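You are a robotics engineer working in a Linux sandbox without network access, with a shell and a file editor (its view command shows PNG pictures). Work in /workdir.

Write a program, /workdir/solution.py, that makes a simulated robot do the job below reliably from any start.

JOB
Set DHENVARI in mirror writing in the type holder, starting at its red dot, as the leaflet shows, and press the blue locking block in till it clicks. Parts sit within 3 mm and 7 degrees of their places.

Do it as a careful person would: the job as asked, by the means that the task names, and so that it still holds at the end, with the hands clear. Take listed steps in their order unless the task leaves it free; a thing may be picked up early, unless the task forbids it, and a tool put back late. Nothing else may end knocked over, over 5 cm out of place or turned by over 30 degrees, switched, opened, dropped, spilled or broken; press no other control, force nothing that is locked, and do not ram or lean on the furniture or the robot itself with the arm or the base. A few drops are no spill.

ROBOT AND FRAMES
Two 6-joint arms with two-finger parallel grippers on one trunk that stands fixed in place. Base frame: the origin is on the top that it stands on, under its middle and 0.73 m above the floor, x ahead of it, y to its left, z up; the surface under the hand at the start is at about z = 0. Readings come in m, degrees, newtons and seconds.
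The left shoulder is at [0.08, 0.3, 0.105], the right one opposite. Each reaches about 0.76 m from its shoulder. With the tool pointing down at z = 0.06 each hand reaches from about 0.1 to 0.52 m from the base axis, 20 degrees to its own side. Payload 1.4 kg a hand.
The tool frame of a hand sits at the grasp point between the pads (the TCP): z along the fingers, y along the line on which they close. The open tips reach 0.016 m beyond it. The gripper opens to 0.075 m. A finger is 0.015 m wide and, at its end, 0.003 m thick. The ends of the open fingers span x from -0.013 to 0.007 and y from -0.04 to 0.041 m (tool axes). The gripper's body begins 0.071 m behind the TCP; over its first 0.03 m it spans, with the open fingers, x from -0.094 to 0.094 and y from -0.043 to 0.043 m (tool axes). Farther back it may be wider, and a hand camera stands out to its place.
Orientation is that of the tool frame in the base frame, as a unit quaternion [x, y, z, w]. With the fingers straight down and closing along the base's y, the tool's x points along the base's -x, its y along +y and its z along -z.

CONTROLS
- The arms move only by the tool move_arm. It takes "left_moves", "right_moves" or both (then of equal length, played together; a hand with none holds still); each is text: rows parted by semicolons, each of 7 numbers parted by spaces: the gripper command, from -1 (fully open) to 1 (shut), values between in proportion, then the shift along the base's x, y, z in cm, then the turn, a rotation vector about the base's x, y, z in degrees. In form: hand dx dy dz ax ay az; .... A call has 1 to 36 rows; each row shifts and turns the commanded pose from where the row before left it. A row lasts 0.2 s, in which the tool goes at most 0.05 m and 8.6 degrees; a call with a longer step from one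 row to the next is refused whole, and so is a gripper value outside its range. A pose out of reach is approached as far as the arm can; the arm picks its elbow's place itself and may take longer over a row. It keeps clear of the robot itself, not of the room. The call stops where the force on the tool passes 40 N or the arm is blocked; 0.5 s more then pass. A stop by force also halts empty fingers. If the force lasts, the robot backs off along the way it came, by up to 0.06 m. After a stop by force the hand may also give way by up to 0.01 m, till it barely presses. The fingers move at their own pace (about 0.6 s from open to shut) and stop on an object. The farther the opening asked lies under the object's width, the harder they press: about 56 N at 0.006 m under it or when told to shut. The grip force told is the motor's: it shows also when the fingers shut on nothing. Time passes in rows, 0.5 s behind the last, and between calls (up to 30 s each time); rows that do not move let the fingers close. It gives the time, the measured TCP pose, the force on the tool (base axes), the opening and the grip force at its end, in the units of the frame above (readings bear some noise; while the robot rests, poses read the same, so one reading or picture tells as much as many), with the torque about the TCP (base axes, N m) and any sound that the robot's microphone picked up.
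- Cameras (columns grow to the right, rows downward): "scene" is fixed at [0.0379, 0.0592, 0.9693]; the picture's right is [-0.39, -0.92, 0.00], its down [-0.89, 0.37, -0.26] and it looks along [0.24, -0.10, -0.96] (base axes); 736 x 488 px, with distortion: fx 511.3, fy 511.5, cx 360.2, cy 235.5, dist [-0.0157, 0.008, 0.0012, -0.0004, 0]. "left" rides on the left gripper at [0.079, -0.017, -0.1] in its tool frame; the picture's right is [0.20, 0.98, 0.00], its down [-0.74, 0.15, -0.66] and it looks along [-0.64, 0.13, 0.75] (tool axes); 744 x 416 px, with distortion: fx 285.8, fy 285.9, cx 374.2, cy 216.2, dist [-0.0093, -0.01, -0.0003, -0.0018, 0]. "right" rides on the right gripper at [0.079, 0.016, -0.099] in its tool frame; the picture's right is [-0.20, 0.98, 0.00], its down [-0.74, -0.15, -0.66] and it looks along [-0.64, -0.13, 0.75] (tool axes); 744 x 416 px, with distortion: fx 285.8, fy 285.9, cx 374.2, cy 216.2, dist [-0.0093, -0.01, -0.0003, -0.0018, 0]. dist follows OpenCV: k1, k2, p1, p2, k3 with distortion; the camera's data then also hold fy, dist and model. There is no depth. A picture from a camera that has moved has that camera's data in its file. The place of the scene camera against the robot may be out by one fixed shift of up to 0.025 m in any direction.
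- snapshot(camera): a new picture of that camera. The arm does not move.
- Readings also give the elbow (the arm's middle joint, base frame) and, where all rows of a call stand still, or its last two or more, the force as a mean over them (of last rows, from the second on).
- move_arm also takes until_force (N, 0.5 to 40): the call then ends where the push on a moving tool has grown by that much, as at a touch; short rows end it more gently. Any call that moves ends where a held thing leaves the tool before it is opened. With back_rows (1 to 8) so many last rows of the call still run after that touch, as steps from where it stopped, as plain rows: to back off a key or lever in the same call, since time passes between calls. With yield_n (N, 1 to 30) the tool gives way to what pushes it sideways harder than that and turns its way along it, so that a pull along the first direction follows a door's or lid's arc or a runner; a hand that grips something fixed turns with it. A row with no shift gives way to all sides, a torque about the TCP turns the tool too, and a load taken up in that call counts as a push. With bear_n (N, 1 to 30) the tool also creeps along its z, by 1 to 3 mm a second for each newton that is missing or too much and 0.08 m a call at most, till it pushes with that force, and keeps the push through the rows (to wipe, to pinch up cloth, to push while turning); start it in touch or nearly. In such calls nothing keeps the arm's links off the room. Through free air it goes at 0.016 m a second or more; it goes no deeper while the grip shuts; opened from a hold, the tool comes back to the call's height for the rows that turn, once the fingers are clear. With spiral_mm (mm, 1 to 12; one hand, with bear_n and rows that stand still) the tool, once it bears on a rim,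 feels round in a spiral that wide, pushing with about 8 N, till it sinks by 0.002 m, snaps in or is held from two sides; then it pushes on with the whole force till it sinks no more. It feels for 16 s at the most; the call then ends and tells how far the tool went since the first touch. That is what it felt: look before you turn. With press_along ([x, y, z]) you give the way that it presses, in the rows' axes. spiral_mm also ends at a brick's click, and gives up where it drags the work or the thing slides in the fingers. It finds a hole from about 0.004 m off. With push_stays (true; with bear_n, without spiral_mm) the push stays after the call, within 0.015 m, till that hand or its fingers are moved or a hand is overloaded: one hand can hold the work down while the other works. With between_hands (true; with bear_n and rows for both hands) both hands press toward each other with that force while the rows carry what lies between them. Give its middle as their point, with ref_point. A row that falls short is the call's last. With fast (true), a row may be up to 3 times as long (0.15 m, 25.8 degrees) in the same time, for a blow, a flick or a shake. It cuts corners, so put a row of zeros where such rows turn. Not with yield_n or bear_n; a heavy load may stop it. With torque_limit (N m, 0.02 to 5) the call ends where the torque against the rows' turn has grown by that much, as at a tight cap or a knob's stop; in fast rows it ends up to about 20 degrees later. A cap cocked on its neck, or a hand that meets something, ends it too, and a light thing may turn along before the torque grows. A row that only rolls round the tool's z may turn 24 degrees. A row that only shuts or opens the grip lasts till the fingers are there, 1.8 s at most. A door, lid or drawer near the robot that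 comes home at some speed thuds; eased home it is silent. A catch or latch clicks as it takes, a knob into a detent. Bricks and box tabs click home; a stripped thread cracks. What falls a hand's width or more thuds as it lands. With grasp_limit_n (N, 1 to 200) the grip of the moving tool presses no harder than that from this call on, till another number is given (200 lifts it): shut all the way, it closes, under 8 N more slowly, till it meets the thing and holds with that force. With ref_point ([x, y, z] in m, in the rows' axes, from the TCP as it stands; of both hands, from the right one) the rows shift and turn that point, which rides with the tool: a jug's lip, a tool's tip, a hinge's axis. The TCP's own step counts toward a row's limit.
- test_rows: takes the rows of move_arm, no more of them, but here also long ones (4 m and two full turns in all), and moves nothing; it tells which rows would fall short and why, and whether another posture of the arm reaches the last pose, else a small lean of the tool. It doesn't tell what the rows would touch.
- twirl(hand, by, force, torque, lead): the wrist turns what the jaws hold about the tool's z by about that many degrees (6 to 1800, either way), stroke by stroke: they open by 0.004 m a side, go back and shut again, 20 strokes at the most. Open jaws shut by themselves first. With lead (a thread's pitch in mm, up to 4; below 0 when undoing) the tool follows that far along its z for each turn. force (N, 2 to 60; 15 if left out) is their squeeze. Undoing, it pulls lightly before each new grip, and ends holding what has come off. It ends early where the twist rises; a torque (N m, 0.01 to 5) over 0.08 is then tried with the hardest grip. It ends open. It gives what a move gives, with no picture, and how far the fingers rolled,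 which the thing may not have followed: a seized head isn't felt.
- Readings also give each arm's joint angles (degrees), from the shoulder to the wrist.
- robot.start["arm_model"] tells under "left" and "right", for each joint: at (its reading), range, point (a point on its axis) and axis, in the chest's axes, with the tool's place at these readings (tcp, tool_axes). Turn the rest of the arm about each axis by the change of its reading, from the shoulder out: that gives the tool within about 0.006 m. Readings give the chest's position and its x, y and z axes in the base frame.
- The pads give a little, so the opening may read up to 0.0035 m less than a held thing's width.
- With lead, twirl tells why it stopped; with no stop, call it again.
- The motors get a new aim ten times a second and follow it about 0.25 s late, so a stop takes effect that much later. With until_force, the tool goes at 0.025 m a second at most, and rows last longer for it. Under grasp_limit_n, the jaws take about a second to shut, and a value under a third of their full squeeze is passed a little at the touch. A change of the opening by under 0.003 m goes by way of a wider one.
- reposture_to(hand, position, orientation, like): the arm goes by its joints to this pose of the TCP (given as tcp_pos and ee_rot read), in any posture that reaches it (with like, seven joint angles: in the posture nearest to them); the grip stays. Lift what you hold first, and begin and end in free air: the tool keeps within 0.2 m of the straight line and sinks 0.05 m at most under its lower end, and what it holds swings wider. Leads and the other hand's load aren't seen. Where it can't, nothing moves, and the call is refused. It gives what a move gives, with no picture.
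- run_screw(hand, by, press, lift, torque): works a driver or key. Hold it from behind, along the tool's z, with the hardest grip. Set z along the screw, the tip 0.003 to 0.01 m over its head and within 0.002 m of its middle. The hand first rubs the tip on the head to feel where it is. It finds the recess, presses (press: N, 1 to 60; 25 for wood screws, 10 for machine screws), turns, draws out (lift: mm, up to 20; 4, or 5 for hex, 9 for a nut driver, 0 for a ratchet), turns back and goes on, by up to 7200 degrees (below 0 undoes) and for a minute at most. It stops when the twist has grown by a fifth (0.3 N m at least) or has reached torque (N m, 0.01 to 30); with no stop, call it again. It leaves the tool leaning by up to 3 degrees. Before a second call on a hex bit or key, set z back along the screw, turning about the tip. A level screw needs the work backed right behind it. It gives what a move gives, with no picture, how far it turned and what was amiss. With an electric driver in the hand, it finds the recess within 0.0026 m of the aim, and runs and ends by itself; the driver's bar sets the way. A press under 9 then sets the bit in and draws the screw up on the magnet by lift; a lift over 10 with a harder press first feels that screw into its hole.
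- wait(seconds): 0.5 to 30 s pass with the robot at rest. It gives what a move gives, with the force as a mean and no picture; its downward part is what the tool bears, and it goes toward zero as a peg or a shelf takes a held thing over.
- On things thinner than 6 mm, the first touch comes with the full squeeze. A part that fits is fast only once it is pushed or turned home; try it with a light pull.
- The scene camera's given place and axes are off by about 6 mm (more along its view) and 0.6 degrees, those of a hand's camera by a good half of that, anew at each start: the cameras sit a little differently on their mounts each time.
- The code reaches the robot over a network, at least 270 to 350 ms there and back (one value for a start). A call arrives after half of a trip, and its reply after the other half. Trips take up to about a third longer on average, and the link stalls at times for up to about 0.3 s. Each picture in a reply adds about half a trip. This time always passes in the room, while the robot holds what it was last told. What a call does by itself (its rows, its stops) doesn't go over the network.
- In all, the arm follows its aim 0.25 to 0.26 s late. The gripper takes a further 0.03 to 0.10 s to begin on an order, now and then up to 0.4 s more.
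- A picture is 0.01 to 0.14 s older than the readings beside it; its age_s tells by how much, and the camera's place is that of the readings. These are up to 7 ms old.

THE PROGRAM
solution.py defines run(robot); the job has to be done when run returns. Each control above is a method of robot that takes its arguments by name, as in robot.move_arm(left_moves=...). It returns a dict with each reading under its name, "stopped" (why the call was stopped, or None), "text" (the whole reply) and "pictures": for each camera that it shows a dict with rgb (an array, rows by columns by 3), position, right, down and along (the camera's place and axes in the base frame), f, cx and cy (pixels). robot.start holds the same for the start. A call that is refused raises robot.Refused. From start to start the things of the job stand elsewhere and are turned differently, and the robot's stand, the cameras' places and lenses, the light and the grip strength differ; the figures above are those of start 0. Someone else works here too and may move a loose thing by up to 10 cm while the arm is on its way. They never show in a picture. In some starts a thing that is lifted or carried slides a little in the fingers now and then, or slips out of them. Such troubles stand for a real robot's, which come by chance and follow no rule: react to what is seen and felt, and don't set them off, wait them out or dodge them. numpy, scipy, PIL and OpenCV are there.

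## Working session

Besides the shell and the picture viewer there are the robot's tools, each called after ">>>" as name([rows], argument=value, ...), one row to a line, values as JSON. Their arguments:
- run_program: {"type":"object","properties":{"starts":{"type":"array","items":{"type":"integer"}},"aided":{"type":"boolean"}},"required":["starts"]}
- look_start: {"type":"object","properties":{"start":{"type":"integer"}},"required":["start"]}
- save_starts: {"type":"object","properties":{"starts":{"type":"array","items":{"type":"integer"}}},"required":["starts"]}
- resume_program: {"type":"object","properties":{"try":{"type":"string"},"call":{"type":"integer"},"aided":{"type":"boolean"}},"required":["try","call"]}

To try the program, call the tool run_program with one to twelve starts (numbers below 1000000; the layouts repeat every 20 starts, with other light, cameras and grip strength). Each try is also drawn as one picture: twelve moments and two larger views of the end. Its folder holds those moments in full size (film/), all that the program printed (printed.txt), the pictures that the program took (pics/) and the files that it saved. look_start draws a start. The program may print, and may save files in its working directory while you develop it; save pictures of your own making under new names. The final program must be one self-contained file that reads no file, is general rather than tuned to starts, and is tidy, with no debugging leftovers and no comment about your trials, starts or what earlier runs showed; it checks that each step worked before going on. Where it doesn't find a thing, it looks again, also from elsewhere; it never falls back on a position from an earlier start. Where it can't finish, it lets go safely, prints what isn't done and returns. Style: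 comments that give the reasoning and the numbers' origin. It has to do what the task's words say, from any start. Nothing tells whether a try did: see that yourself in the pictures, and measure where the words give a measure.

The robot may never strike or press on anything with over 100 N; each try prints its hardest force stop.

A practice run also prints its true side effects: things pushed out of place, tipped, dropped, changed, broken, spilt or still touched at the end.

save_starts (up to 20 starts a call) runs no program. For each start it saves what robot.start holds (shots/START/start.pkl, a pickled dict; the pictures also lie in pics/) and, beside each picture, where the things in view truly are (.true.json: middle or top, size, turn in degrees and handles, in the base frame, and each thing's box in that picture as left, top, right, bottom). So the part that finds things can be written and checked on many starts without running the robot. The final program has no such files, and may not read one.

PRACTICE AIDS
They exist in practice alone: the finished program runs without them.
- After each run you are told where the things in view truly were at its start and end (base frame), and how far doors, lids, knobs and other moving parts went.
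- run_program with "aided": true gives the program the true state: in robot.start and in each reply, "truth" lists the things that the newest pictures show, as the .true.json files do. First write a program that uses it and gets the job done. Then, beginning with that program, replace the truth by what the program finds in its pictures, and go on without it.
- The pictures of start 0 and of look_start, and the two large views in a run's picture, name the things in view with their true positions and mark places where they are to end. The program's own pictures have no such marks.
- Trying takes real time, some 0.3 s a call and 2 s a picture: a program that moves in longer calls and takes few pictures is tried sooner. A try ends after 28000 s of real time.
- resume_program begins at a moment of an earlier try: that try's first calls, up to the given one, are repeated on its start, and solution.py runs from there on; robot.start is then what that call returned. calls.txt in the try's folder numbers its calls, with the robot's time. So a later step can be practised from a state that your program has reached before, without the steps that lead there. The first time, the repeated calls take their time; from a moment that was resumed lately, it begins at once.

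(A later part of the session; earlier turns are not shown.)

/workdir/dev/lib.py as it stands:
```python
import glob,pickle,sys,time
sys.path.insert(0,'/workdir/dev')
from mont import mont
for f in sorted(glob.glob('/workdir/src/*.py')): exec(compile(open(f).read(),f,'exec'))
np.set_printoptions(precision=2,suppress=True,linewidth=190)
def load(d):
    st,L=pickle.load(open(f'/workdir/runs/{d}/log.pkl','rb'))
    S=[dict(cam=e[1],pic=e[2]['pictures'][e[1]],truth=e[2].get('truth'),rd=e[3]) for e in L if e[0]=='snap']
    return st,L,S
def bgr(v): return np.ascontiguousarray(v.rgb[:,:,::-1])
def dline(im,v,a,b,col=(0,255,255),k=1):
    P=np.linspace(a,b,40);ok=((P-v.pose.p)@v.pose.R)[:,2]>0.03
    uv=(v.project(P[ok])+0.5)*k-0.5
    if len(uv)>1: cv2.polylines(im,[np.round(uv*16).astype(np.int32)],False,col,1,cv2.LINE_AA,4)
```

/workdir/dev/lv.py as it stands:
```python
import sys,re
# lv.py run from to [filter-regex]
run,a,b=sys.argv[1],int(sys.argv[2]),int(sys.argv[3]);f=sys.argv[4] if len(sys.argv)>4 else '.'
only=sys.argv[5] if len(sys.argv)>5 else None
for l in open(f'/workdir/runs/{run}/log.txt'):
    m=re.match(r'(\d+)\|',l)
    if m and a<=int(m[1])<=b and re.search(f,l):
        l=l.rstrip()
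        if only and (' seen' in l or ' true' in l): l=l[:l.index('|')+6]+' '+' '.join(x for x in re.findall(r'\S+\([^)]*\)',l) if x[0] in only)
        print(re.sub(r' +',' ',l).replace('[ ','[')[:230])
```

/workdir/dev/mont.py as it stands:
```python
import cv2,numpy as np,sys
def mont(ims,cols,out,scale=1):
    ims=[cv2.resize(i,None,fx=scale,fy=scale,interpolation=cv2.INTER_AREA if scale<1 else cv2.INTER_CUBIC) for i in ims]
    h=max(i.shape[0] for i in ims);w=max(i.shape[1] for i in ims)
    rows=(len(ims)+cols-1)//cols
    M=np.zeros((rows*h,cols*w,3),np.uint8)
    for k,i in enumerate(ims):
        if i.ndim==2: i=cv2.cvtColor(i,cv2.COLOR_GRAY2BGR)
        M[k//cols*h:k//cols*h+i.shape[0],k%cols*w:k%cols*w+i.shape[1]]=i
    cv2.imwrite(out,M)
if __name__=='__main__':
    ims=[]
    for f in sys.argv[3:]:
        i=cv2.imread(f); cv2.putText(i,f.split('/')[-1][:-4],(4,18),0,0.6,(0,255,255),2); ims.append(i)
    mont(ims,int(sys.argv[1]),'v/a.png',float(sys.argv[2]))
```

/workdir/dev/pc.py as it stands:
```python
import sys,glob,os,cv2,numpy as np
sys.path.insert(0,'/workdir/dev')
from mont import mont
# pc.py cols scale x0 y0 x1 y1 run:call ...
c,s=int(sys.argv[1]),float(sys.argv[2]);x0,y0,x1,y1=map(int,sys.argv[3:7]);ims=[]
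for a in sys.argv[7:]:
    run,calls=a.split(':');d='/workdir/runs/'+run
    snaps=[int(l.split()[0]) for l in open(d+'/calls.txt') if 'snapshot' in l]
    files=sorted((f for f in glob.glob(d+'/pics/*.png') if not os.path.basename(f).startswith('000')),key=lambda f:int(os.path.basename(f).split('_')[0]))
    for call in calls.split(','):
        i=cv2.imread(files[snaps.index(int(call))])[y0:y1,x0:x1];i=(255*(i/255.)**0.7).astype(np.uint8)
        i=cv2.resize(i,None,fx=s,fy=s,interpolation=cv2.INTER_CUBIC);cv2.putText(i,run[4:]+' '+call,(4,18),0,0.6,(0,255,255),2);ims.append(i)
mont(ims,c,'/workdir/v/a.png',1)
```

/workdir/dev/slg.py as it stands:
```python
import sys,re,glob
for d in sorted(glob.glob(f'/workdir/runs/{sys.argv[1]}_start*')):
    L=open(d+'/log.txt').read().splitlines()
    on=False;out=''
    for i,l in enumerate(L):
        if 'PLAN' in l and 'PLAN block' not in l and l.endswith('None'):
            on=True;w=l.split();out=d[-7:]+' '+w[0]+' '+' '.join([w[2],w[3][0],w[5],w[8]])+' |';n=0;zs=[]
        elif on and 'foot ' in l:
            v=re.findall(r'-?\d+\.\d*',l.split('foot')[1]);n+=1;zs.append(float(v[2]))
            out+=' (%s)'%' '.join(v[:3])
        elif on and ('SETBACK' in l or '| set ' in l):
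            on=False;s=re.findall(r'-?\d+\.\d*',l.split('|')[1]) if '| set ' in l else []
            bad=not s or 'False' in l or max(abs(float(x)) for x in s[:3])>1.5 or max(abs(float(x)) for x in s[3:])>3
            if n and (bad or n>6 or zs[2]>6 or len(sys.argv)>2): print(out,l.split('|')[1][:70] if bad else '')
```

```bash
cd /workdir; python dev/slg.py 009 all | grep -E "\| D " | cut -c1-150; python dev/slg.py 009 all | grep -E "\| H " | cut -c1-150; grep -n "FINGER_SECTIONS" -B4 -A2 src/b_geom.py | head -30
```

```text
_start0 60| D l 0. -1 | (-1. 6.6 16.7) (-1.2 6.3 7.4) (1.4 5.1 1.4) (-0.5 6.4 0.) (1.2 -1.3 1.5) (0.6 -0.4 1.7) 
start10 66| D l 0. -1 | (0.9 7.8 13.) (-2.1 3.3 8.5) (0.9 3.5 0.5) (-0.5 5.4 -1.) (1. -2.7 2.8) (0.6 -2.3 2.8) 
start11 66| D l 0. -1 | (0.3 7.1 12.5) (-0.6 5.1 7.) (1. 4.8 1.6) (-0.4 5.8 0.2) (1. -2.3 4.8) (0.8 -1.8 4.7) 
start12 78| D l 0. 1 | (-1. 4.3 14.8) (-0.3 3.9 6.2) (0.9 6.1 1.7) (-0.1 5. 0.2) (-0.6 -1.9 2.6) (-0.5 -1.4 2.6) 
start16 66| D l 0. -1 | (-2. 6.5 13.8) (-3.1 4.9 9.7) (0.4 2.6 3.8) (-1. 3.8 1.) (0.7 -1.7 0.9) (0.5 -1.1 0.9) 
start17 65| D l 0. -1 | (-0.6 5. 12.9) (-1.6 5.5 2.8) (0.6 5. 1.5) (-1.3 5.6 0.2) (0.5 -0.9 3.8) (0. -0.3 3.9) 
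start19 69| D l 0. -1 | (-0.5 6.5 13.8) (-2.3 5.4 8.4) (0.2 4.5 1.3) (-0.8 5.2 -0.) (0.7 -1.8 0.5) (0.6 -0.8 0.6) 
_start2 158| D l 0. 1 | (-2. 6.7 16.) (-0.3 4.6 7.4) (0.8 7.2 1.4) (-0. 6.1 0.1) (-0.5 -1.6 0.7) (-0.6 -0.9 0.9) 
_start3 65| D l 14. -1 | (-1. 5.5 14.1) (-0.9 6.1 5.6) (0.3 5.7 1.7) (-0.8 7.2 0.) (0.7 -1.7 3.4) (0.3 -1.1 3.7) 
_start4 59| D l 14. -1 | (-0.2 5.8 14.2) (-2.1 5.4 6.7) (0.3 5. 2.4) (-1. 6.9 -0.7) (0. -1.5 3.5) (0.4 -0.9 3.6) 
_start6 78| D r 0. 1 | (-3.1 6. 13.1) (-1.8 6.9 8.6) (1.5 2.8 1.3) (0.3 4.3 -0.6) (0.6 -1.3 0.2) (0.8 -0.9 -0.1) 
_start7 64| D l 0. 1 | (-3.3 7. 15.1) (-0.2 3.8 7.9) (1.4 6.2 1.8) (0.2 5. 0.1) (-0.6 -2.3 1.1) (-0.4 -1.7 1.1) 
_start0 78| H l 0. -1 | (-1.2 8. 12.7) (-0. 7.3 5.8) (1.9 6.4 1.4) (-0.1 7.6 -0.1) (1.5 -1.3 4.5) (1.3 -0.7 4.5) 
start10 84| H l 0. -1 | (-0.6 7.1 14.) (-2.8 3.5 9.1) (2. 3.7 4.5) (-0.2 4.7 -0.8) (1.3 -2.1 4.3) (0.9 -1.6 4.3) 
start11 86| H l -14. 1 | (-2.2 7.4 14.7) (-1.4 5. 8.7) (1.2 6. 1.8) (-0.5 4.6 -1.) (-0.9 -2.5 1.3) (-0.6 -2.1 1.7) 
start12 147| H l 0. 1 | (-2.6 6.9 15.4) (-1.2 4.4 5.8) (0.8 6.4 1.5) (-0.5 4.9 0.2) (-1.1 -1.4 3.7) (-0.8 -0.9 3.8) 
start16 189| H l 0. -1 | (-0.2 6.7 15.1) (-3.2 3.7 9.4) (0.2 3.9 4.6) (-1.1 5.3 0.6) (0.4 -1.3 3.6) (-0. -0.6 3.7) 
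start17 256| H r 0. -1 | (-0.3 6.3 14.1) (-1.9 5.6 7.3) (0.6 6.5 3.6) (-1.2 5.5 2.3) (-1. -3. 2.6) (-1.4 -2.1 2.5) 
start19 90| H l 0. -1 | (-0.1 5.2 14.9) (-2.1 4.3 8.3) (0.7 4.4 1.7) (-0.5 5.2 0.6) (1.4 -1.2 2.4) (1. -0.3 2.3) 
_start2 177| H l 0. 1 | (-2.4 6.3 15.2) (-0.4 3.8 7.7) (0.8 7.1 0.5) (-0.7 5.3 -0.6) (-0.8 -1.8 4.) (-0.6 -0.8 4.2) 
_start3 84| H l -14. 1 | (-4. 7.1 15.) (-0.3 4.6 8.5) (0.1 7. 0.3) (-1. 5.7 -1.3) (-1.7 -3.5 1.6) (-1.6 -2.9 1.6) 
_start4 78| H l 0. 1 | (-3.7 8.7 15.2) (-0.1 3.9 8.5) (1.5 6. 1.9) (0.5 5.1 0.9) (-0.2 -2.3 3.3) (-0.2 -1.7 3.3) 
_start6 162| H l 0. -1 | (-0.7 6. 17.3) (-1.9 4.4 8.2) (0.7 5.6 1.1) (-0.7 6.3 -0.1) (0.7 -1.5 2.6) (0.2 -1. 2.6) 
_start7 82| H l 0. 1 | (-3.2 7.7 15.5) (0.4 4.6 8.4) (1.6 6.7 1.) (0.4 5.3 -0.) (-0.2 -1.8 2.9) (0.1 -1.2 3.) 
75-
76-# ------------------------------------------------------------------------------- pictures
77-# Sections through a finger in tool axes: z, x from, x to, thickness (from its outline in the
78-# hand cameras' pictures). The body behind the fingers follows the data sheet.
79:FINGER_SECTIONS = np.array([(16, -5, 3, 2), (0, -12, 6, 6), (-30, -40, 7, 16),
80-                            (-52, -80, 7, 27), (-66, -90, 7, 27)]) * MM
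81-BODY_BOX = np.array([(-94, 2), (-46, 46), (-101, -68)]) * MM
82-
83-
84-def gripper_hulls(opening):
85-    """Corner points (tool axes) of the two fingers and of the body."""
86:    fingers = [np.array([(x, side * (opening / 2 + y), z) for z, x0, x1, thick in FINGER_SECTIONS
87-                         for x in (x0, x1) for y in (0, thick)]) for side in (-1, 1)]
88-    return fingers + [np.array(list(itertools.product(*BODY_BOX)))]
```

```bash
cd /workdir; grep -n "PLAN block" runs/009_start3/log.txt | head -3; python dev/lv.py 009_start3 225 330 'PLAN|miss|true|seen|held|SETB|exam|read|locate' b | grep -v "true *$" | cut -c1-150 | head -90
```

```text
514:253| PLAN block right 0 -41. 0.032 0.018 1 (array([ -65., -100.,   12.]), 150, 42)
530:261| PLAN block right 0 -41. 0.032 0.018 1 (array([ -65., -100.,   12.]), 150, 42)
546:269| PLAN block left 0 -41. 0.032 0.018 1 (array([-65.,   0.,  12.]), 180, 42)
226| locate left 0.77 [-0.1 1.1 -0.5 -0.1 -0.1 0.2]
226| seen 
226| PLAN I left 1 -27. 0.034 0.02 1 None
228| locate left 0.78 [0.4 -0.8 0.7 0.2 -0.2 0.2]
228| seen 
228| true b(-122 -196 10|-81 t90)
231| locate left 0.67 [-2. -3.6 0.7 0. -0.1 -0.2]
231| seen 
231| true b(-122 -196 10|-81 t90)
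231| grasp miss [0.6 1.3 0. ]
234| locate left 0.77 [-0.7 -0.7 0.2 0.1 -0. -0.1]
234| held I 0.47 0.47 [1. -0.7 -0.6] 0.
234| seen 
236| locate left 0.73 [-0.2 0.3 -0.1 0. -0.1 0. ]
236| held I 0.47 0.46 [0. 0. -0.6] 0.
236| seen 
244| locate left 0.74 [-0.3 0.7 -0.3 0.1 -0.2 0.2]
244| seen 
246| locate left 0.83 [0.1 0.4 -0.5 0.2 -0. -0. ]
246| seen block(-124.1 -196.8 9.0|9 [1. 0.2 0. ]|0.00 0.55)
246| true b(-122 -196 10|-81 t90)
248| locate left 0.69 [-1.5 -0.2 -0.2 -0.2 -0.2 -0.1]
248| seen block(-121.6 -197.3 9.0|9 [1. 0.2 0. ]|0.00 0.67)
248| true b(-122 -196 10|-81 t90)
250| locate left 0.76 [0.4 0. -0.6 0.1 -0.1 -0.1]
250| seen block(-120.4 -194.2 9.0|9 [1. 0.2 0. ]|0.00 0.66)
250| true b(-122 -196 10|-81 t90)
253| locate right 0.67 [-1. -0.8 0.3 -0. -0.2 -0. ]
253| seen block(-123.3 -195.1 9.0|9 [1. 0.2 0. ]|0.00 0.80)
253| true b(-122 -196 10|-81 t90)
253| examined block [-123.3 -195.1 9. ] (array([18., 20., 21.]), array([-122.2, -195.8, 10. ]), array([0., 1., 0.]), [0.61, 0.64, 0.6, 0.67])
253| read block [-1. -0.2 -0. ] [0. -1. -0.]
253| PLAN block right 0 -41. 0.032 0.018 1 (array([-65., -100., 12.]), 150, 42)
255| locate right 0.74 [0.9 0.1 -0.4 -0.2 -0.1 0.5]
255| seen block(-120.3 -197.1 10.0|98 [-1. -0.1 -0. ]|0.00 0.80)
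255| true b(-122 -196 10|-81 t90)
258| locate right 0.79 [-0.6 0.3 -0.8 -0.1 -0.1 0.3]
258| seen 
258| true b(-122 -196 10|-81 t90)
261| locate right 0.74 [-0.3 1.2 -0.6 0. -0.1 0.3]
261| seen block(-121.6 -196.6 10.0|98 [-1. -0.1 -0. ]|0.00 0.74)
261| true b(-122 -196 10|-81 t90)
261| SETBACK block it does not show where it was
261| PLAN block right 0 -41. 0.032 0.018 1 (array([-65., -100., 12.]), 150, 42)
263| locate right 0.67 [-0.4 0.3 -0.1 0. -0.1 0.2]
263| seen block(-121.6 -197.1 10.0|-82 [-1. -0.1 -0. ]|0.00 0.80)
263| true b(-122 -196 10|-81 t90)
266| locate right 0.79 [-0.6 -0. -0.6 -0. -0.1 0.3]
266| seen 
266| true b(-122 -196 10|-81 t90)
269| locate right 0.74 [-0.1 0.9 -0.3 0. -0.1 0.3]
269| seen block(-121.7 -196.6 10.0|-82 [-1. -0.1 -0. ]|0.00 0.74)
269| true b(-122 -196 10|-81 t90)
269| SETBACK block it does not show where it was
269| PLAN block left 0 -41. 0.032 0.018 1 (array([-65., 0., 12.]), 180, 42)
272| locate left 0.74 [2.8 0.6 0.5 0.1 -0.1 0. ]
272| seen block(-119.1 -194.8 10.0|-81 [-1. -0.2 -0. ]|0.00 0.70)
272| true b(-122 -196 10|-81 t90)
275| locate left 0.76 [-0.6 -0.5 -1.7 0.2 -0.3 -0.1]
275| seen 
275| true b(-122 -196 10|-81 t90)
278| locate left 0.76 [-1.8 0.4 -0.3 0.1 -0. -0.3]
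278| seen block(-121.6 -195.4 10.0|-81 [-1. -0.2 -0. ]|0.00 0.72)
278| true b(-122 -196 10|-81 t90)
278| SETBACK block it does not show where it was
278| PLAN block left 0 -41. 0.032 0.018 1 (array([-65., 0., 12.]), 180, 42)
280| locate left 0.73 [1.7 0.5 -0.1 0.2 0. 0. ]
280| seen block(-119.1 -194.6 10.0|99 [-1. -0.2 -0. ]|0.00 0.65)
280| true b(-122 -196 10|-81 t90)
283| locate left 0.76 [-0.5 -0.3 -1.6 0.2 -0.3 -0. ]
283| seen 
283| true b(-122 -196 10|-81 t90)
286| locate left 0.76 [-2.1 0.4 -0.7 0. -0.1 -0.3]
286| seen block(-121.7 -195.3 10.0|99 [-1. -0.2 -0. ]|0.00 0.72)
286| true b(-122 -196 10|-81 t90)
286| SETBACK block it does not show where it was
286| PLAN block right 0 -41. 0.032 0.018 1 (array([-65., -100., 12.]), 150, 42)
289| locate right 0.71 [0.8 -0. 0.2 -0.1 -0. 0.4]
289| seen block(-120.2 -196.8 10.0|98 [-1. -0.1 -0. ]|0.00 0.80)
289| true b(-122 -196 10|-81 t90)
292| locate right 0.77 [-0.7 -0. -0.5 -0. -0.1 0.3]
292| seen 
292| true b(-122 -196 10|-81 t90)
295| locate right 0.74 [-0.3 0.9 -0.3 -0. -0.1 0.2]
295| seen block(-121.6 -196.4 10.0|98 [-1. -0.1 -0. ]|0.00 0.74)
295| true b(-122 -196 10|-81 t90)
295| SETBACK block it does not show where it was
295| PLAN block right 0 -41. 0.032 0.018 1 (array([-65., -100., 12.]), 150, 42)
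297| locate right 0.69 [-0.5 0.3 -0.1 0.1 -0. 0.2]
297| seen block(-121.7 -197.2 10.0|-82 [-1. -0.1 -0. ]|0.00 0.80)
```

```bash
cd /workdir; sed -n 52,337p src/d_parts.py
```

```text
                    -4.4, -5.3, -3.3, -6.4, -0.5, -7.3, 1.9, -7.3, 3.9, -6.6, 4.7, -5.7, 4.5, -2.8, 0.4, -4.6,
                    -1.1, -4.3, -1.7, -3.5, -0.7, -2.2, 4, 0.5, 5.1, 3.1, 4.4, 5.3, 3.3, 6.4, 0.5, 7.3, -1.9, 7.3)],
         symmetric=True)]}
BLOCK = Kind("block", 18, height=21, symmetric=True)
UNREAD = [Kind("?", 8), Kind("?", 14)]   # slugs whose letter has not been seen yet
FACE_UP, FACE_DOWN = np.eye(3), rot([np.pi, 0, 0])
RESTS = [FACE_UP, rot([0, 90 * DEG, 0]), rot([90 * DEG, 0, 0])]   # the ways for a plain box to rest


class Part:
    """A part as last seen. The distance of that sighting tells how exact it is."""

    def __init__(self, kind, pose, distance=np.inf):
        self.kind, self.pose, self.distance = kind, pose, distance
        # One picture tells a letter that stands face up; all else takes a look from several sides.
        self.sure = kind.name in SLUGS and self.upright()

    def corners(self):
        return self.pose.apply(corners(self.kind.size))

    def upright(self):
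        return self.pose.R[2, 2] > 0.9


def half_height(kind, R):
    return np.abs(R[..., 2, :]) @ kind.size / 2


def depth_in_board(points):
    x, y = points[..., 0], np.abs(points[..., 1])
    return np.minimum(np.minimum(x - BOARD_X[0], BOARD_X[1] - x), BOARD_HALF_Y - y)


def ground(points):
    """Height of the surface that would bear a part at these places."""
    x, y = points[..., 0], np.abs(points[..., 1])
    return np.select([(np.abs(x) < 3 * MM) & (y < SLOT_HALF[1]),
                      (np.abs(x) < HOLDER_HALF[0]) & (y < HOLDER_HALF[1]),
                      depth_in_board(points) > -3 * MM],
                     [SLOT_FLOOR, HOLDER_TOP, BOARD_TOP], 0.0)


LEVELS = (0.0, BOARD_TOP, SLOT_FLOOR, HOLDER_TOP)
# A box's twelve edges: the signs of their two faces, and five points on each (in sizes).
EDGE_FACES = np.array([e for e in itertools.product((-1, 0, 1), repeat=3) if e.count(0) == 1])
EDGE_POINTS = EDGE_FACES[:, None] / 2 + (EDGE_FACES == 0)[:, None] * np.linspace(-0.38, 0.38, 5)[:, None]
SLIDE_AND_TURN = np.array([[MM, 0, 0, 0, 0, 0], [0, MM, 0, 0, 0, 0], [0, 0, 0, 0, 0, 5 * DEG]])


def letter_patterns():
    """Every letter at every 10 degrees on a common grid of 1 mm: the ink and the face's area."""
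    x, y = np.meshgrid(*[np.arange(-10, 11) * MM] * 2)
    grid = np.stack([x.ravel(), y.ravel(), np.zeros(x.size)], -1)
    names = [(kind, rot_z(step * 10 * DEG)) for kind in SLUGS.values() for step in range(36)]
    area = np.array([(np.abs(grid @ R) < kind.size / 2 - 0.4 * MM).all(-1) for kind, R in names], np.float32)
    ink = np.array([kind.ink_at(grid @ R) for kind, R in names])
    ink = (ink - (ink * area).sum(1, keepdims=True) / area.sum(1, keepdims=True)) * area
    return names, ink / norm(ink)[:, None], area


PATTERN_NAMES, PATTERN_INK, PATTERN_AREA = letter_patterns()


def refine(finders, kind, pose, freedoms=SLIDE_AND_TURN, steps=(1, 0.5, 0.25, 0.12), cost=None):
    """Climbs to the best score in these pictures by ever smaller steps: score and part."""
    moves = np.array(list(itertools.product((0, -1, 1), repeat=len(freedoms)))) @ freedoms
    for step in steps:
        for _ in range(5):
            p = pose.p + step * moves[:, :3]
            R = Rotation.from_rotvec(step * moves[:, 3:]).as_matrix() @ pose.R
            scores = sum(finder.score(kind, p, R) for finder in finders) - (cost(p, R) if cost else 0)
            best = np.argmax(scores)
            pose = Pose(p[best], R[best])
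            if best == 0:
                break
    return scores[best], Part(kind, pose, min(norm(pose.p - finder.view.pose.p) for finder in finders))


def best_fit(finders, guesses):
    """Refines each guess (kind, pose) roughly and the best one fully."""
    _, part = max((refine(finders, *guess, steps=(1, 0.5)) for guess in guesses), key=lambda fit: fit[0])
    return refine(finders, part.kind, part.pose, steps=(0.25, 0.12))[1]


def plain_box(finders, pixel, kinds, rests):
    """The best box near this pixel of the first picture, judged by its edges alone, or None."""
    span = np.arange(-len(finders), len(finders) + 1) * 3 * MM
    shifts = np.array([(x, y, 0) for x in span for y in span])
    guesses = []
    for level, kind, rest in itertools.product(LEVELS, kinds, rests):
        centres = finders[0].view.on_plane(pixel, level + half_height(kind, rest)) + shifts
        if (ground(centres) == level).any():
            R = np.repeat([rot_z(step * 15 * DEG) @ rest for step in range(12)], len(shifts), 0)
            p = np.tile(centres, (12, 1))
            scores = sum(finder.outline_score(kind, p, R, reach=2.5) for finder in finders)
            guesses += [(scores[i], kind, Pose(p[i], R[i])) for i in np.argsort(-scores)[:3]]
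    guesses = [guess[1:] for guess in sorted(guesses, key=lambda guess: -guess[0])[:6 * len(finders)]]
    return best_fit(finders, guesses) if guesses else None


def read_letter(finders, box):
    """The slug that fills about this box and whose letter shows in one of the pictures, or None."""
    shifts = np.array(list(itertools.product((0, -1, 1), repeat=3))) @ SLIDE_AND_TURN * 1.4
    guesses = []
    for kind, turn in itertools.product(SLUGS.values(), Rotation.create_group("O").as_matrix()):
        R = box.pose.R @ turn
        pose = Pose(box.pose.p + (half_height(kind, R) - half_height(box.kind, box.pose.R)) * UP, R)
        # Edges alone mix up sides that differ by 4 to 6 mm.
        if np.abs(np.abs(turn) @ kind.size - box.kind.size).max() < 6.5 * MM:
            p, R = pose.p + shifts[:, :3], Rotation.from_rotvec(shifts[:, 3:]).as_matrix() @ R
            guesses.append((max(finder.letter_score(kind, p, R).max() for finder in finders), kind, pose))
    part = best_fit(finders, [guess[1:] for guess in sorted(guesses, key=lambda guess: -guess[0])[:12]])
    log("letter", part.kind.name, part.pose.p / MM, part.pose.R[:, 2], [("%.2f %.2f %.2f" % (finder.facing(part.pose), *finder.scores(part))) for finder in finders])
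    return part if max(finder.scores(part)[0] for finder in finders) > 0.78 else None


class PartFinder:
    """Finds and measures parts in one picture whose camera pose is known."""

    def __init__(self, view):
        self.view = view
        self.colour = cv2.GaussianBlur(view.log_colour(), (0, 0), 0.7)
        self.light = np.log(cv2.GaussianBlur(view.rgb.astype(np.float32).mean(-1), (0, 0), 0.6) + 40)
        # The board is grey, so its red-to-blue ratio is the picture's colour cast.
        warmth = self.colour[..., 0] - self.colour[..., 2]
        board = np.stack(np.meshgrid(np.linspace(*BOARD_X, 30), np.linspace(-1, 1, 80) * BOARD_HALF_Y, BOARD_TOP), -1)
        board = board[view.sees(board) & (ground(board) == BOARD_TOP)]
        if len(board) > 20:
            warmth = warmth - np.median(sample(warmth, view.project(board)))
        # In that logarithmic ratio brass lies at 0.4 to 1.2, the block at -0.7 to -1.2 and
        # bare steel above -0.3. The handle is told from brass by its lack of green.
        redness = self.colour[..., 0] - self.colour[..., 1]
        self.brass = np.clip((warmth - 0.1) / 0.3, 0, 1) * (redness < 0.2 + 0.25 * warmth)
        self.blue = np.clip((-warmth - 0.25) / 0.4, 0, 1)

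    def outline_score(self, kind, p, R, reach=1.2):
        """For each pose, how well the box's edges lie on the picture's (0 to 1)."""
        view = self.view
        eye = np.einsum("nji,nj->ni", R, view.pose.p - p)
        facing = (eye[:, None] * EDGE_FACES > kind.size / 2).sum(-1)   # 1: outline, 2: inner edge
        body = EDGE_POINTS * (kind.size - kind.relief * UP) - kind.relief / 2 * UP
        pixels = view.project(p[:, None, None] + body @ R.transpose(0, 2, 1)[:, None])
        along = pixels[:, :, -1] - pixels[:, :, 0]
        length = norm(along) + 1e-6
        normal = along[..., ::-1] * (1, -1) / length[..., None]
        normal *= np.sign((normal * (pixels[:, :, 2] - view.project(p)[:, None])).sum(-1, keepdims=True))
        step = reach * normal[:, :, None]
        contrast = ((sample(self.colour, pixels + step) - sample(self.colour, pixels - step)) ** 2).mean(-1)
        stuff = self.blue if kind is BLOCK else self.brass
        filled = sample(stuff, pixels - 1.5 * step) - sample(stuff, pixels + 1.5 * step)
        inside = ((pixels > 2) & (pixels < np.array(self.light.shape[::-1]) - 3)).all(-1)
        visible = (sample(view.free, pixels + step) * inside) * length[..., None]
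        edges, rim = visible * (facing > 0)[..., None], visible * (facing == 1)[..., None]
        # A contrast of 0.25 counts half; the added pixels make a mostly hidden box score low.
        return (0.6 * (edges * contrast / (contrast + 0.25 ** 2)).sum((1, 2)) / (edges.sum((1, 2)) + 30)
                + 0.4 * (rim * filled).sum((1, 2)) / (rim.sum((1, 2)) + 30))

    def facing(self, pose):
        """The cosine of the angle under which a part's face is seen."""
        toward = self.view.pose.p - pose.p
        return pose.R[:, 2] @ toward / norm(toward)

    def letter_score(self, kind, p, R):
        """For each pose, the correlation of the face with the letter (0 if mostly hidden)."""
        if kind.name not in SLUGS or self.facing(Pose(p[0], R[0])) < READABLE:
            return np.zeros(len(p))
        points = p[:, None] + kind.face @ R.transpose(0, 2, 1)
        # A slanted ray that misses the letter's top meets its flank, the shoulder or what lies behind.
        ray = (p[0] - self.view.pose.p) @ R[0]
        below = kind.face + kind.relief * ray / max(-ray[2], 0.3 * norm(ray))
        shown = np.maximum(kind.face_ink, 0.6 * kind.ink_at(below))
        on_slug = (np.abs(below) < kind.size / 2 - 0.9 * MM)[:, :2].all(-1) | (kind.face_ink > 0.8)
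        visible = self.view.sees(points, 1)
        weight = visible * on_slug * 1.0
        # The hand's shadow often lies across the face, so a slope is taken off with the mean.
        slope = weight[..., None] * (kind.face / kind.face[-1])
        inverse = np.linalg.inv(slope.transpose(0, 2, 1) @ slope + 1e-3 * np.eye(3))
        light, ink = [values * weight - (slope @ inverse @ ((values * weight)[:, None] @ slope).transpose(0, 2, 1))[..., 0]
                      for values in (sample(self.light, self.view.project(points)), shown)]
        match = (light * ink).sum(1) / (np.sqrt((light ** 2).sum(1) + GRAIN ** 2 * weight.sum(1)) * norm(ink) + 1e-6)
        return match * min(visible[0].mean() / 0.7, 1)   # alike for all, or poses would flee from the fingers

    def score(self, kind, p, R):
        # An I fits a stroke of most other letters too, so its match counts for less.
        return self.outline_score(kind, p, R) + (1.7 if kind.name == "I" else 2) * self.letter_score(kind, p, R)

    def scores(self, part):
        """The letter's and the outline's score of one part."""
        arguments = (part.kind, part.pose.p[None], part.pose.R[None])
        return self.letter_score(*arguments)[0], self.outline_score(*arguments)[0]

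    def shows(self, part):
        """Whether the picture bears out a part that is expected there."""
        letter, outline = self.scores(part)
        if part.kind.name in SLUGS and self.facing(part.pose) > READABLE + 0.15:
            return letter > 0.8 or (letter > 0.65 and outline > 0.55)
        return outline > 0.45

    def standing_slug(self, blob):
        """The best match for a slug that stands face up in this blob of pixels, or None."""
        outline = cv2.convexHull(blob.astype(np.int32))
        covered = cv2.fillConvexPoly(np.zeros_like(self.light), outline, 1)
        cv2.polylines(covered, [outline], True, 1, 7)
        guesses = []
        for level in LEVELS:
            # Seen from any side, a point low inside the slug lies behind brass.
            spots = self.view.on_plane(outline[:, 0], level + 7 * MM)
            low, high = spots.min(0), spots.max(0)
            if norm(high - low) > 0.25:
                continue
            x, y = np.meshgrid(*[np.arange(low[i] - 13 * MM, high[i] + 14 * MM, MM) for i in (0, 1)])
            plane = np.stack([x, y, np.full(x.shape, level + 24 * MM)], -1)
            centres = plane[10:-10, 10:-10] - 12 * MM * UP
            possible = (ground(centres) == level) & (sample(covered, self.view.project(centres - 5 * MM * UP)) > 0)
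            if not possible.any():
                continue
            windows = np.lib.stride_tricks.sliding_window_view(sample(self.light, self.view.project(plane)), (21, 21))
            light, centres = windows[possible].reshape(-1, 441) - np.mean(self.light), centres[possible]
            area = PATTERN_AREA.sum(1)
            spread = light ** 2 @ PATTERN_AREA.T - (light @ PATTERN_AREA.T) ** 2 / area
            match = light @ PATTERN_INK.T / np.sqrt(np.maximum(spread, 0) + GRAIN ** 2 * area)
            for first in range(0, len(PATTERN_NAMES), 36):
                place, turn = np.unravel_index(np.argmax(match[:, first:first + 36]), (len(match), 36))
                kind, R = PATTERN_NAMES[first + turn]
                guesses.append((match[place, first + turn], kind, Pose(centres[place], R)))
        guesses = [guess[1:] for guess in sorted(guesses, key=lambda guess: -guess[0])[:4] if guess[0] > 0.6]
        return best_fit([self], guesses) if guesses else None

    def blobs(self, mask):
        """Pixels of each patch that is about as large as a part and lies in front of the rail."""
        mask = cv2.morphologyEx(mask.astype(np.uint8), cv2.MORPH_CLOSE, np.ones((5, 5)))
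        count, labels, stats, centres = cv2.connectedComponentsWithStats(mask)
        for i in range(1, count):
            spot = self.view.on_plane(centres[i], BOARD_TOP + 12 * MM)
            distance = norm(spot - self.view.pose.p)
            area = stats[i, cv2.CC_STAT_AREA] * (distance / self.view.focal[0] / MM) ** 2
            if distance < 0.3 and spot[0] < RAIL_X + 15 * MM and area > 45 and stats[i, cv2.CC_STAT_AREA] > 80:
                yield np.argwhere(labels == i)[:, ::-1].astype(float)

    def find_all(self, known=()):
        """Every part in the picture besides the known ones."""
        search = self.view.at(self.view.pose)
        search.free = self.view.free.copy()
        # The rail, the leaflet behind it, the board's sides and the handle have colours like brass.
        coloured = np.argwhere(np.maximum(self.brass, self.blue) > 0.5)
        if len(coloured) == 0:
            return []
        table, low, high = (self.view.on_plane(coloured[:, ::-1], height) for height in (0, BOARD_TOP, RAIL_TOP))
        behind = np.maximum(low[:, 0], high[:, 0]) > RAIL_X - 1.5 * MM
        side = (depth_in_board(table) > -1.5 * MM) & (depth_in_board(low) < 1.5 * MM)
        middle = (low + high) / 2
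        handle = (np.abs(middle[:, 1]) < 13 * MM) & (np.abs(middle[:, 0] - 0.09) < 0.045)
        search.free[tuple(coloured[behind | side | handle].T)] = 0
        for part in known:
            search.hide(part.corners(), 3)
        found = []
        for _ in range(3):   # parts that overlap in the picture come off one at a time
            new = [self.slug_in(blob) for blob in self.blobs(self.brass * search.free > 0.5)]
            new = [part for part in new if part and all(norm(part.pose.p - old.pose.p) > 7 * MM for old in found)]
            for part in new:
                search.hide(part.corners(), 3)
            found += new
            if not new:
                break
        for blob in self.blobs(self.blue * search.free > 0.5):
            part = plain_box([self], blob.mean(0), [BLOCK], RESTS)
            if self.plausible(part):
                found.append(part)
        return found

    def plausible(self, box):
        """Edges alone tell little, so such a box has to be wholly in view."""
        return (box is not None and self.scores(box)[1] > 0.6
                and self.view.sees(box.pose.apply(corners(box.kind.size + 4 * MM))).all())

    def slug_in(self, blob):
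        part = self.standing_slug(blob)
        if part:
            letter, outline = self.scores(part)
            # Half a letter can pass for another, and any stroke for an I.
            stroke = part.kind.name == "I"
            whole = self.view.sees(part.pose.apply(part.kind.face * (2.5 if stroke else 1.15, 1.1, 1))).all()
            if letter > 0.82 and outline > (0.45 if stroke else 0.3 if letter < 0.93 else 0.1):
                return part if whole else None
        box = plain_box([self], blob.mean(0), UNREAD, RESTS)
        return box if self.plausible(box) else None
```

```bash
cd /workdir; python dev/lv.py 009_start3 330 400 'PLAN|miss|true|seen|held|SETB|exam|read|grip' b | grep -v "true *$" | cut -c1-150 | tail -42; python dev/pc.py 3 1.5 230 90 520 330 009_start3:255,258,275; cat dev/lk.py
```

```text
344| grasp miss [0.2 -1.4 0. ]
345| gripped block 0.018 0.018 [18.]
347| held block 0.00 0.71 [0. -0.7 0. ] 0.
347| seen 
347| true b(-69 -2 69|91 t8)
351| seen block(-65.2 1.7 22.5|-90 up|0.00 0.74)
351| true b(-68 2 23|90 t0)
351| PLAN block left 1 0. 0.034 0.02 1 None
354| seen block(-68.3 2.2 22.5|-90 up|0.00 0.60)
354| true b(-68 2 23|90 t0)
357| seen 
357| true b(-68 2 23|90 t0)
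360| seen block(-67.8 2.3 22.5|-90 up|0.00 0.73)
360| true b(-68 2 23|90 t0)
360| SETBACK block it does not show where it was
360| PLAN block left 1 0. 0.034 0.02 1 None
362| seen block(-68.3 2.2 22.5|90 up|0.00 0.60)
362| true b(-68 2 23|90 t0)
365| seen 
365| true b(-68 2 23|90 t0)
368| seen block(-67.9 2.5 22.5|90 up|0.00 0.73)
368| true b(-68 2 23|90 t0)
368| SETBACK block it does not show where it was
368| PLAN block left 1 14. 0.034 0.02 1 None
370| seen block(-68.3 2.2 22.5|90 up|0.00 0.62)
370| true b(-68 2 23|90 t0)
373| seen block(-68.5 2.2 22.5|90 up|0.00 0.63)
373| true b(-68 2 23|90 t0)
373| grasp miss [0.2 0.4 1.1]
374| gripped block 0.02 0.02 [20.]
376| held block 0.00 0.57 [0. 0. 0.] 0.
376| seen 
376| true b(-1 60 76|-90 t6)
378| held block 0.00 0.64 [0. 0. 0.] 0.
378| seen 
378| true b(-0 59 50|-89 t6)
386| seen block(-0.2 55.0 34.5|-92 up|0.00 0.59)
386| true b(-0 55 35|-90 t0)
388| seen block(0.2 55.5 34.5|-90 up|0.00 0.70)
388| true b(-0 55 35|-90 t0)
390| seen 
390| true b(-0 55 35|-90 t0)
from lib import *
import os
def log(*a): pass
def nm(t): return 'block' if 'block' in t['name'] else t['name'][7].upper()
KINDS=dict(SLUGS,block=BLOCK)
def looks(run):
    d=f'/workdir/runs/{run}';L=pickle.load(open(d+'/looks.pkl','rb'))
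    files=sorted(f for f in glob.glob(d+'/pics/*.png') if not os.path.basename(f).startswith('000'))
    files.sort(key=lambda f:int(os.path.basename(f).split('_')[0]))
    for l in L: l['file']=files[l['k']];l['run']=run
    return L
def mkview(l,mask=True):
    v=View(dict(l['pic'],rgb=cv2.imread(l['file'])[:,:,::-1].copy()));v.pose=Pose(l['p'],l['R'])
    if mask:
        for h in gripper_hulls(l['opening']): v.hide(Pose(*l['tool']).apply(h),2)
    return v
def truth(l,name):
    return next((t for t in l['truth'] or [] if ('slug' in t['name'] or 'block' in t['name']) and nm(t)==name),None)
def drawpart(im,v,kind,pose,col=(255,0,255),k=1):
    for q in pose.apply(corners(kind.size-kind.relief*UP)-kind.relief/2*UP): cv2.circle(im,tuple(np.round((v.project(q)+.5)*k-.5).astype(int)),2,col,-1)
    for cn in cv2.findContours((kind.ink>0.5).astype(np.uint8),cv2.RETR_LIST,cv2.CHAIN_APPROX_NONE)[0]:
        q=np.c_[(cn[::8,0]-140)*0.1*MM,np.full(len(cn[::8]),12*MM)]
        for u in v.project(pose.apply(q)): cv2.circle(im,tuple(np.round((u+.5)*k-.5).astype(int)),1,col,-1)
def zoom(v,c,draw,txt,k=4,n=80,mask=False):
    uv=v.project(c);x0,y0=int(uv[0]-n/2),int(uv[1]-n/2)
    x0=np.clip(x0,0,744-n);y0=np.clip(y0,0,416-n)
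    w=v.at(v.pose);w.middle=v.middle-(x0,y0);w.rgb=v.rgb[y0:y0+n,x0:x0+n]
    im=cv2.resize(bgr(w),None,fx=k,fy=k,interpolation=cv2.INTER_CUBIC)
    im=(255*(im/255.)**0.65).astype(np.uint8)
    if mask: cv2.drawContours(im,cv2.findContours(cv2.resize(v.free[y0:y0+n,x0:x0+n],None,fx=k,fy=k).round().astype(np.uint8),cv2.RETR_LIST,cv2.CHAIN_APPROX_NONE)[0],-1,(0,255,0),1)
    if draw: draw(im,w,k)
    cv2.putText(im,txt,(2,14),0,0.5,(255,255,255),1);return im
```

View /workdir/v/a.png

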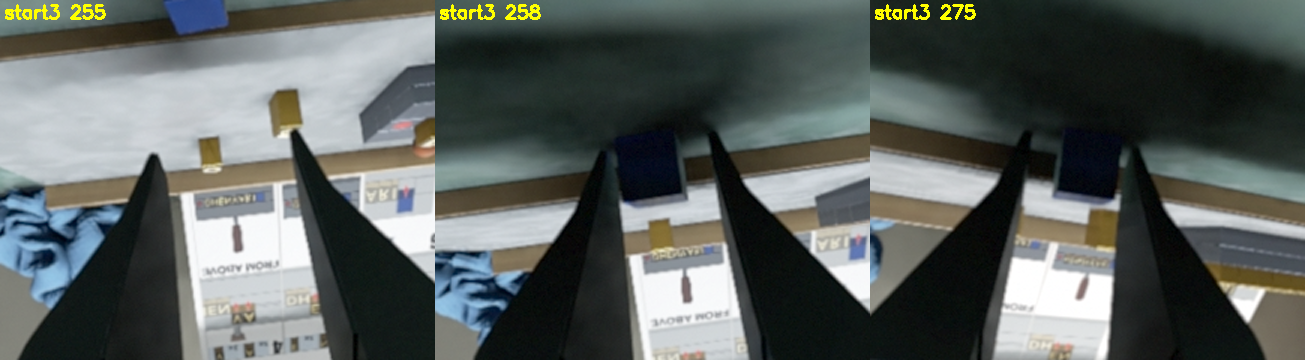

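```bash
cd /workdir; sed -n 90,280p src/b_geom.py; cat dev/lib.py | head -20
```

```text
class View:
    """One picture with its lens and the camera's pose (x right, y down, z along the view)."""

    def __init__(self, picture):
        self.rgb = np.asarray(picture["rgb"])
        self.focal = np.array([picture["f"], picture.get("fy", picture["f"])])
        self.middle = np.array([picture["cx"], picture["cy"]])
        self.dist = np.array(picture.get("dist", np.zeros(5)), float)
        axes = np.array([picture["right"], picture["down"], picture["along"]]).T
        self.pose = Pose(picture["position"], Rotation.from_matrix(axes).as_matrix())
        self.free = np.ones(self.rgb.shape[:2], np.float32)   # 0 where the gripper hides the view

    def at(self, pose):
        other = copy.copy(self)
        other.pose = pose
        return other

    def log_colour(self):
        """Logarithms make contrasts independent of the light; the offset tames dark grain."""
        return np.log(self.rgb.astype(np.float32) + 16)

    def project(self, points):
        local = (np.asarray(points) - self.pose.p) @ self.pose.R
        depth = np.maximum(local[..., 2], 1e-3)
        x, y = local[..., 0] / depth, local[..., 1] / depth
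        r2 = np.minimum(x * x + y * y, 2.6)   # the lens model holds only out to the corners
        k1, k2, p1, p2 = self.dist[:4]
        radial = 1 + k1 * r2 + k2 * r2 * r2
        bent = np.stack([x * radial + 2 * p1 * x * y + p2 * (r2 + 2 * x * x),
                         y * radial + p1 * (r2 + 2 * y * y) + 2 * p2 * x * y], -1)
        return np.clip(bent * self.focal + self.middle, -4000, 4000)

    def rays(self, pixels):
        pixels = np.asarray(pixels, float)
        scaled = ((pixels - self.middle) / self.focal).reshape(-1, 1, 2)
        flat = cv2.undistortPoints(scaled, np.eye(3), self.dist).reshape(pixels.shape)
        return np.concatenate([flat, np.ones(pixels.shape[:-1] + (1,))], -1) @ self.pose.R.T

    def on_plane(self, pixels, height):
        """Where the pixels' rays meet a level plane (very far off for rays that rise)."""
        rays = self.rays(pixels)
        return self.pose.p + rays * ((height - self.pose.p[2]) / np.minimum(rays[..., 2:], -1e-3))

    def sees(self, points, margin=3):
        pixels = self.project(points)
        size = np.array(self.rgb.shape[1::-1])
        inside = ((pixels >= margin) & (pixels <= size - 1 - margin)).all(-1)
        ahead = (np.asarray(points) - self.pose.p) @ self.pose.R[:, 2] > 0.02
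        return inside & ahead & (sample(self.free, pixels) > 0.5)

    def hide(self, points, grow=0):
        """Marks the outline of a convex thing as hidden."""
        hull = cv2.convexHull(np.round(self.project(points)).astype(np.int32))
        cv2.fillConvexPoly(self.free, hull, 0)
        if grow:
            cv2.polylines(self.free, [hull], True, 0, 2 * grow)

    def pixel_rates(self, points):
        """How the points' pixels change with a twist of the camera: (points, 2, 6)."""
        step = 1e-4
        here = self.project(points)
        return np.stack([self.at(self.pose.moved(step * unit)).project(points) - here
                         for unit in np.eye(6)], -1) / step


def find_red_dots(view):
    """Pixels of round, pure red spots (the handle is browner and long)."""
    red, green, blue = np.moveaxis(view.rgb.astype(np.float32), -1, 0)
    mask = (red > 1.35 * green) & (red > 50) & (np.abs(green - blue) < 0.15 * red)
    mask = cv2.morphologyEx(mask.astype(np.uint8), cv2.MORPH_OPEN, np.ones((3, 3)))
    count, labels, stats, centres = cv2.connectedComponentsWithStats(mask)
    dots = []
    for i in range(1, count):
        if 15 < stats[i, cv2.CC_STAT_AREA] < 1500:
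            outline = view.on_plane(np.argwhere(labels == i)[:, ::-1], HOLDER_TOP)[:, :2]
            # A disc's radius is twice the spread of its points; the dot's is 5.5 mm.
            radii = 2 * np.sqrt(np.maximum(np.linalg.eigvalsh(np.cov(outline.T)), 0))
            if radii[0] > 3.8 * MM and radii[1] < 7.2 * MM:
                dots.append(centres[i])
    return dots


def kit_edges(camera):
    """The kit's straight edges that a camera at this place can see: (from, to)."""
    hx, hy = HOLDER_HALF
    sx, sy = SLOT_HALF
    edges = []
    for s in (-1, 1):
        edges += [((s * hx, -hy, HOLDER_TOP), (s * hx, hy, HOLDER_TOP)),
                  ((-hx, s * hy, HOLDER_TOP), (hx, s * hy, HOLDER_TOP)),
                  ((s * sx, -hy, HOLDER_TOP), (s * sx, hy, HOLDER_TOP)),
                  ((-sx, s * sy, HOLDER_TOP), (sx, s * sy, HOLDER_TOP)),
                  ((BOARD_X[0], s * BOARD_HALF_Y, BOARD_TOP), (RAIL_X, s * BOARD_HALF_Y, BOARD_TOP))]
        if s * camera[0] > hx + 0.02:
            edges.append(((s * hx, -hy, BOARD_TOP), (s * hx, hy, BOARD_TOP)))
        if s * camera[1] > hy + 0.02:
            edges.append(((-hx, s * hy, BOARD_TOP), (hx, s * hy, BOARD_TOP)))
    along_y = [(BOARD_X[0], BOARD_TOP), (BOARD_X[1], RAIL_TOP)]
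    if camera[0] < RAIL_X - 0.02:
        along_y += [(RAIL_X, BOARD_TOP), (RAIL_X, RAIL_TOP)]
    edges += [((x, -BOARD_HALF_Y, z), (x, BOARD_HALF_Y, z)) for x, z in along_y]
    return np.array(edges)


def edge_pieces(view, edges, length):
    """Cuts edges into visible pieces of about that many pixels: middles, normals, edge numbers."""
    middles, normals, owners = [], [], []
    for number, (start, end) in enumerate(edges):
        points = np.linspace(start, end, 200)
        pixels = view.project(points)
        seen = view.sees(points, 6) & (norm(points - view.pose.p) < 0.45)
        steps = norm(np.diff(pixels, axis=0)) * (seen[1:] & seen[:-1])
        way = np.cumsum(steps)
        count = int(way[-1] / length)
        for i in np.searchsorted(way, (np.arange(count) + 0.5) * way[-1] / max(count, 1)):
            along = (pixels[i + 1] - pixels[i]) / steps[i]
            middles.append(points[i])
            normals.append((-along[1], along[0]))
            owners.append(number)
    return np.reshape(middles, (-1, 3)), np.reshape(normals, (-1, 2)), np.array(owners, int)


def edge_peaks(view, image, pixels, normals, reach, length=12, keep=5):
    """Offsets along the normals, and strengths (0 to 1), of the best edges near the pixels.

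    The blurred square of the gradient peaks on steps and on the middle of thin seams alike."""
    offsets = np.arange(-reach - 3, reach + 3.01, 0.5)
    along = np.linspace(-length / 2, length / 2, 7)[:, None] * normals[:, None, ::-1] * (1, -1)
    across = pixels[:, None] + offsets[:, None] * normals[:, None]
    profile = sample(image, across[:, :, None] + along[:, None]).mean(2)
    energy = (np.gradient(profile, 0.5, axis=1) ** 2).mean(-1).astype(np.float32)
    energy = np.sqrt(cv2.GaussianBlur(energy, (13, 1), 2.2))
    before, here, after = energy[:, :-2], energy[:, 1:-1], energy[:, 2:]
    size = np.array(view.rgb.shape[1::-1])
    usable = (sample(view.free, across) > 0.5) & ((across > 1) & (across < size - 2)).all(-1)
    peak = (here > before) & (here >= after) & (np.abs(offsets[1:-1]) <= reach) & usable[:, 1:-1]
    # Grain gives gradients near 0.006 a pixel, the faintest true edges about 0.03.
    strength = np.where(peak, here ** 2 / (here ** 2 + 0.025 ** 2), 0)
    place = offsets[1:-1] + 0.25 * (after - before) / np.maximum(2 * here - before - after, 1e-9)
    best = np.argsort(-here * peak, axis=1)[:, :keep]
    return np.take_along_axis(place, best, 1), np.take_along_axis(strength, best, 1)


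def match_edges(rates, offsets, strengths, starts, prior_mean, prior_info, widths):
    """Fits several guesses to the edge peaks by soft assignment with a narrowing window.

    Returns the best guess, its score, and each piece's weight and matched offset."""
    x = np.array(starts, float)
    for width in widths:
        miss = offsets - (x @ rates.T)[:, :, None]
        vote = strengths * np.exp(-0.5 * (miss / width) ** 2)
        total = vote.sum(-1)
        weight = total / (total + 0.15) / width ** 2
        target = (vote * offsets).sum(-1) / (total + 1e-9)
        info = (weight[:, None] * rates.T) @ rates + prior_info
        x = np.linalg.solve(info, ((weight * target) @ rates + prior_info @ prior_mean)[..., None])[..., 0]
    off_prior = x - prior_mean
    scores = vote.max(-1).sum(-1) - 0.5 * ((off_prior @ prior_info) * off_prior).sum(-1)
    best = np.argmax(scores)
    return x[best], scores[best], weight[best] * widths[-1] ** 2, target[best]


def fit_kit(view, covariance):
    """Finds the camera's pose from the kit's edges, given a guess with this covariance.

    Returns the pose, the information matrix of the edges alone, the pose's offset that they
    ask for (as information vector) and the share of the edges that matched; or None."""
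    image, guess = view.log_colour(), view.pose
    prior_info = np.linalg.inv(covariance)
    random = np.random.default_rng(0)
    for stage in range(3):
        points, normals, owners = edge_pieces(view, kit_edges(view.pose.p), 14)
        if len(points) < 12:
            return None
        rates = np.einsum("ni,nij->nj", normals, view.pixel_rates(points))
        spread = np.sqrt(np.percentile(((rates @ covariance) * rates).sum(1), 80))
        reach = (np.clip(3.5 * spread, 5, 45), 5, 3)[stage]
        offsets, strengths = edge_peaks(view, image, view.project(points), normals, reach,
                                        keep=int(3 + reach / 6))
        starts, widths = np.zeros((1, 6)), [1.2, 1.0, 0.8, 0.8, 0.8]
        if stage == 0:
            starts = random.multivariate_normal(np.zeros(6), covariance, int(np.clip(25 * spread, 20, 400)))
            widths = np.geomspace(np.clip(spread / 2, 1.5, 5), 1.2, 12)
        twist, _, weight, target = match_edges(rates, offsets, strengths, starts,
                                               guess.minus(view.pose), prior_info, widths)
        view = view.at(view.pose.moved(twist))
    # The pieces of one edge share its errors (bevels, glints), so they count as about four.
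    shared = weight / (1 + np.bincount(owners, weight)[owners] / 4) / 0.5 ** 2
    info = (shared * rates.T) @ rates
    return view.pose, info, (shared * (target - rates @ twist)) @ rates, weight.mean()
import glob,pickle,sys,time
sys.path.insert(0,'/workdir/dev')
from mont import mont
for f in sorted(glob.glob('/workdir/src/*.py')): exec(compile(open(f).read(),f,'exec'))
np.set_printoptions(precision=2,suppress=True,linewidth=190)
def load(d):
    st,L=pickle.load(open(f'/workdir/runs/{d}/log.pkl','rb'))
    S=[dict(cam=e[1],pic=e[2]['pictures'][e[1]],truth=e[2].get('truth'),rd=e[3]) for e in L if e[0]=='snap']
    return st,L,S
def bgr(v): return np.ascontiguousarray(v.rgb[:,:,::-1])
def dline(im,v,a,b,col=(0,255,255),k=1):
    P=np.linspace(a,b,40);ok=((P-v.pose.p)@v.pose.R)[:,2]>0.03
    uv=(v.project(P[ok])+0.5)*k-0.5
    if len(uv)>1: cv2.polylines(im,[np.round(uv*16).astype(np.int32)],False,col,1,cv2.LINE_AA,4)
```

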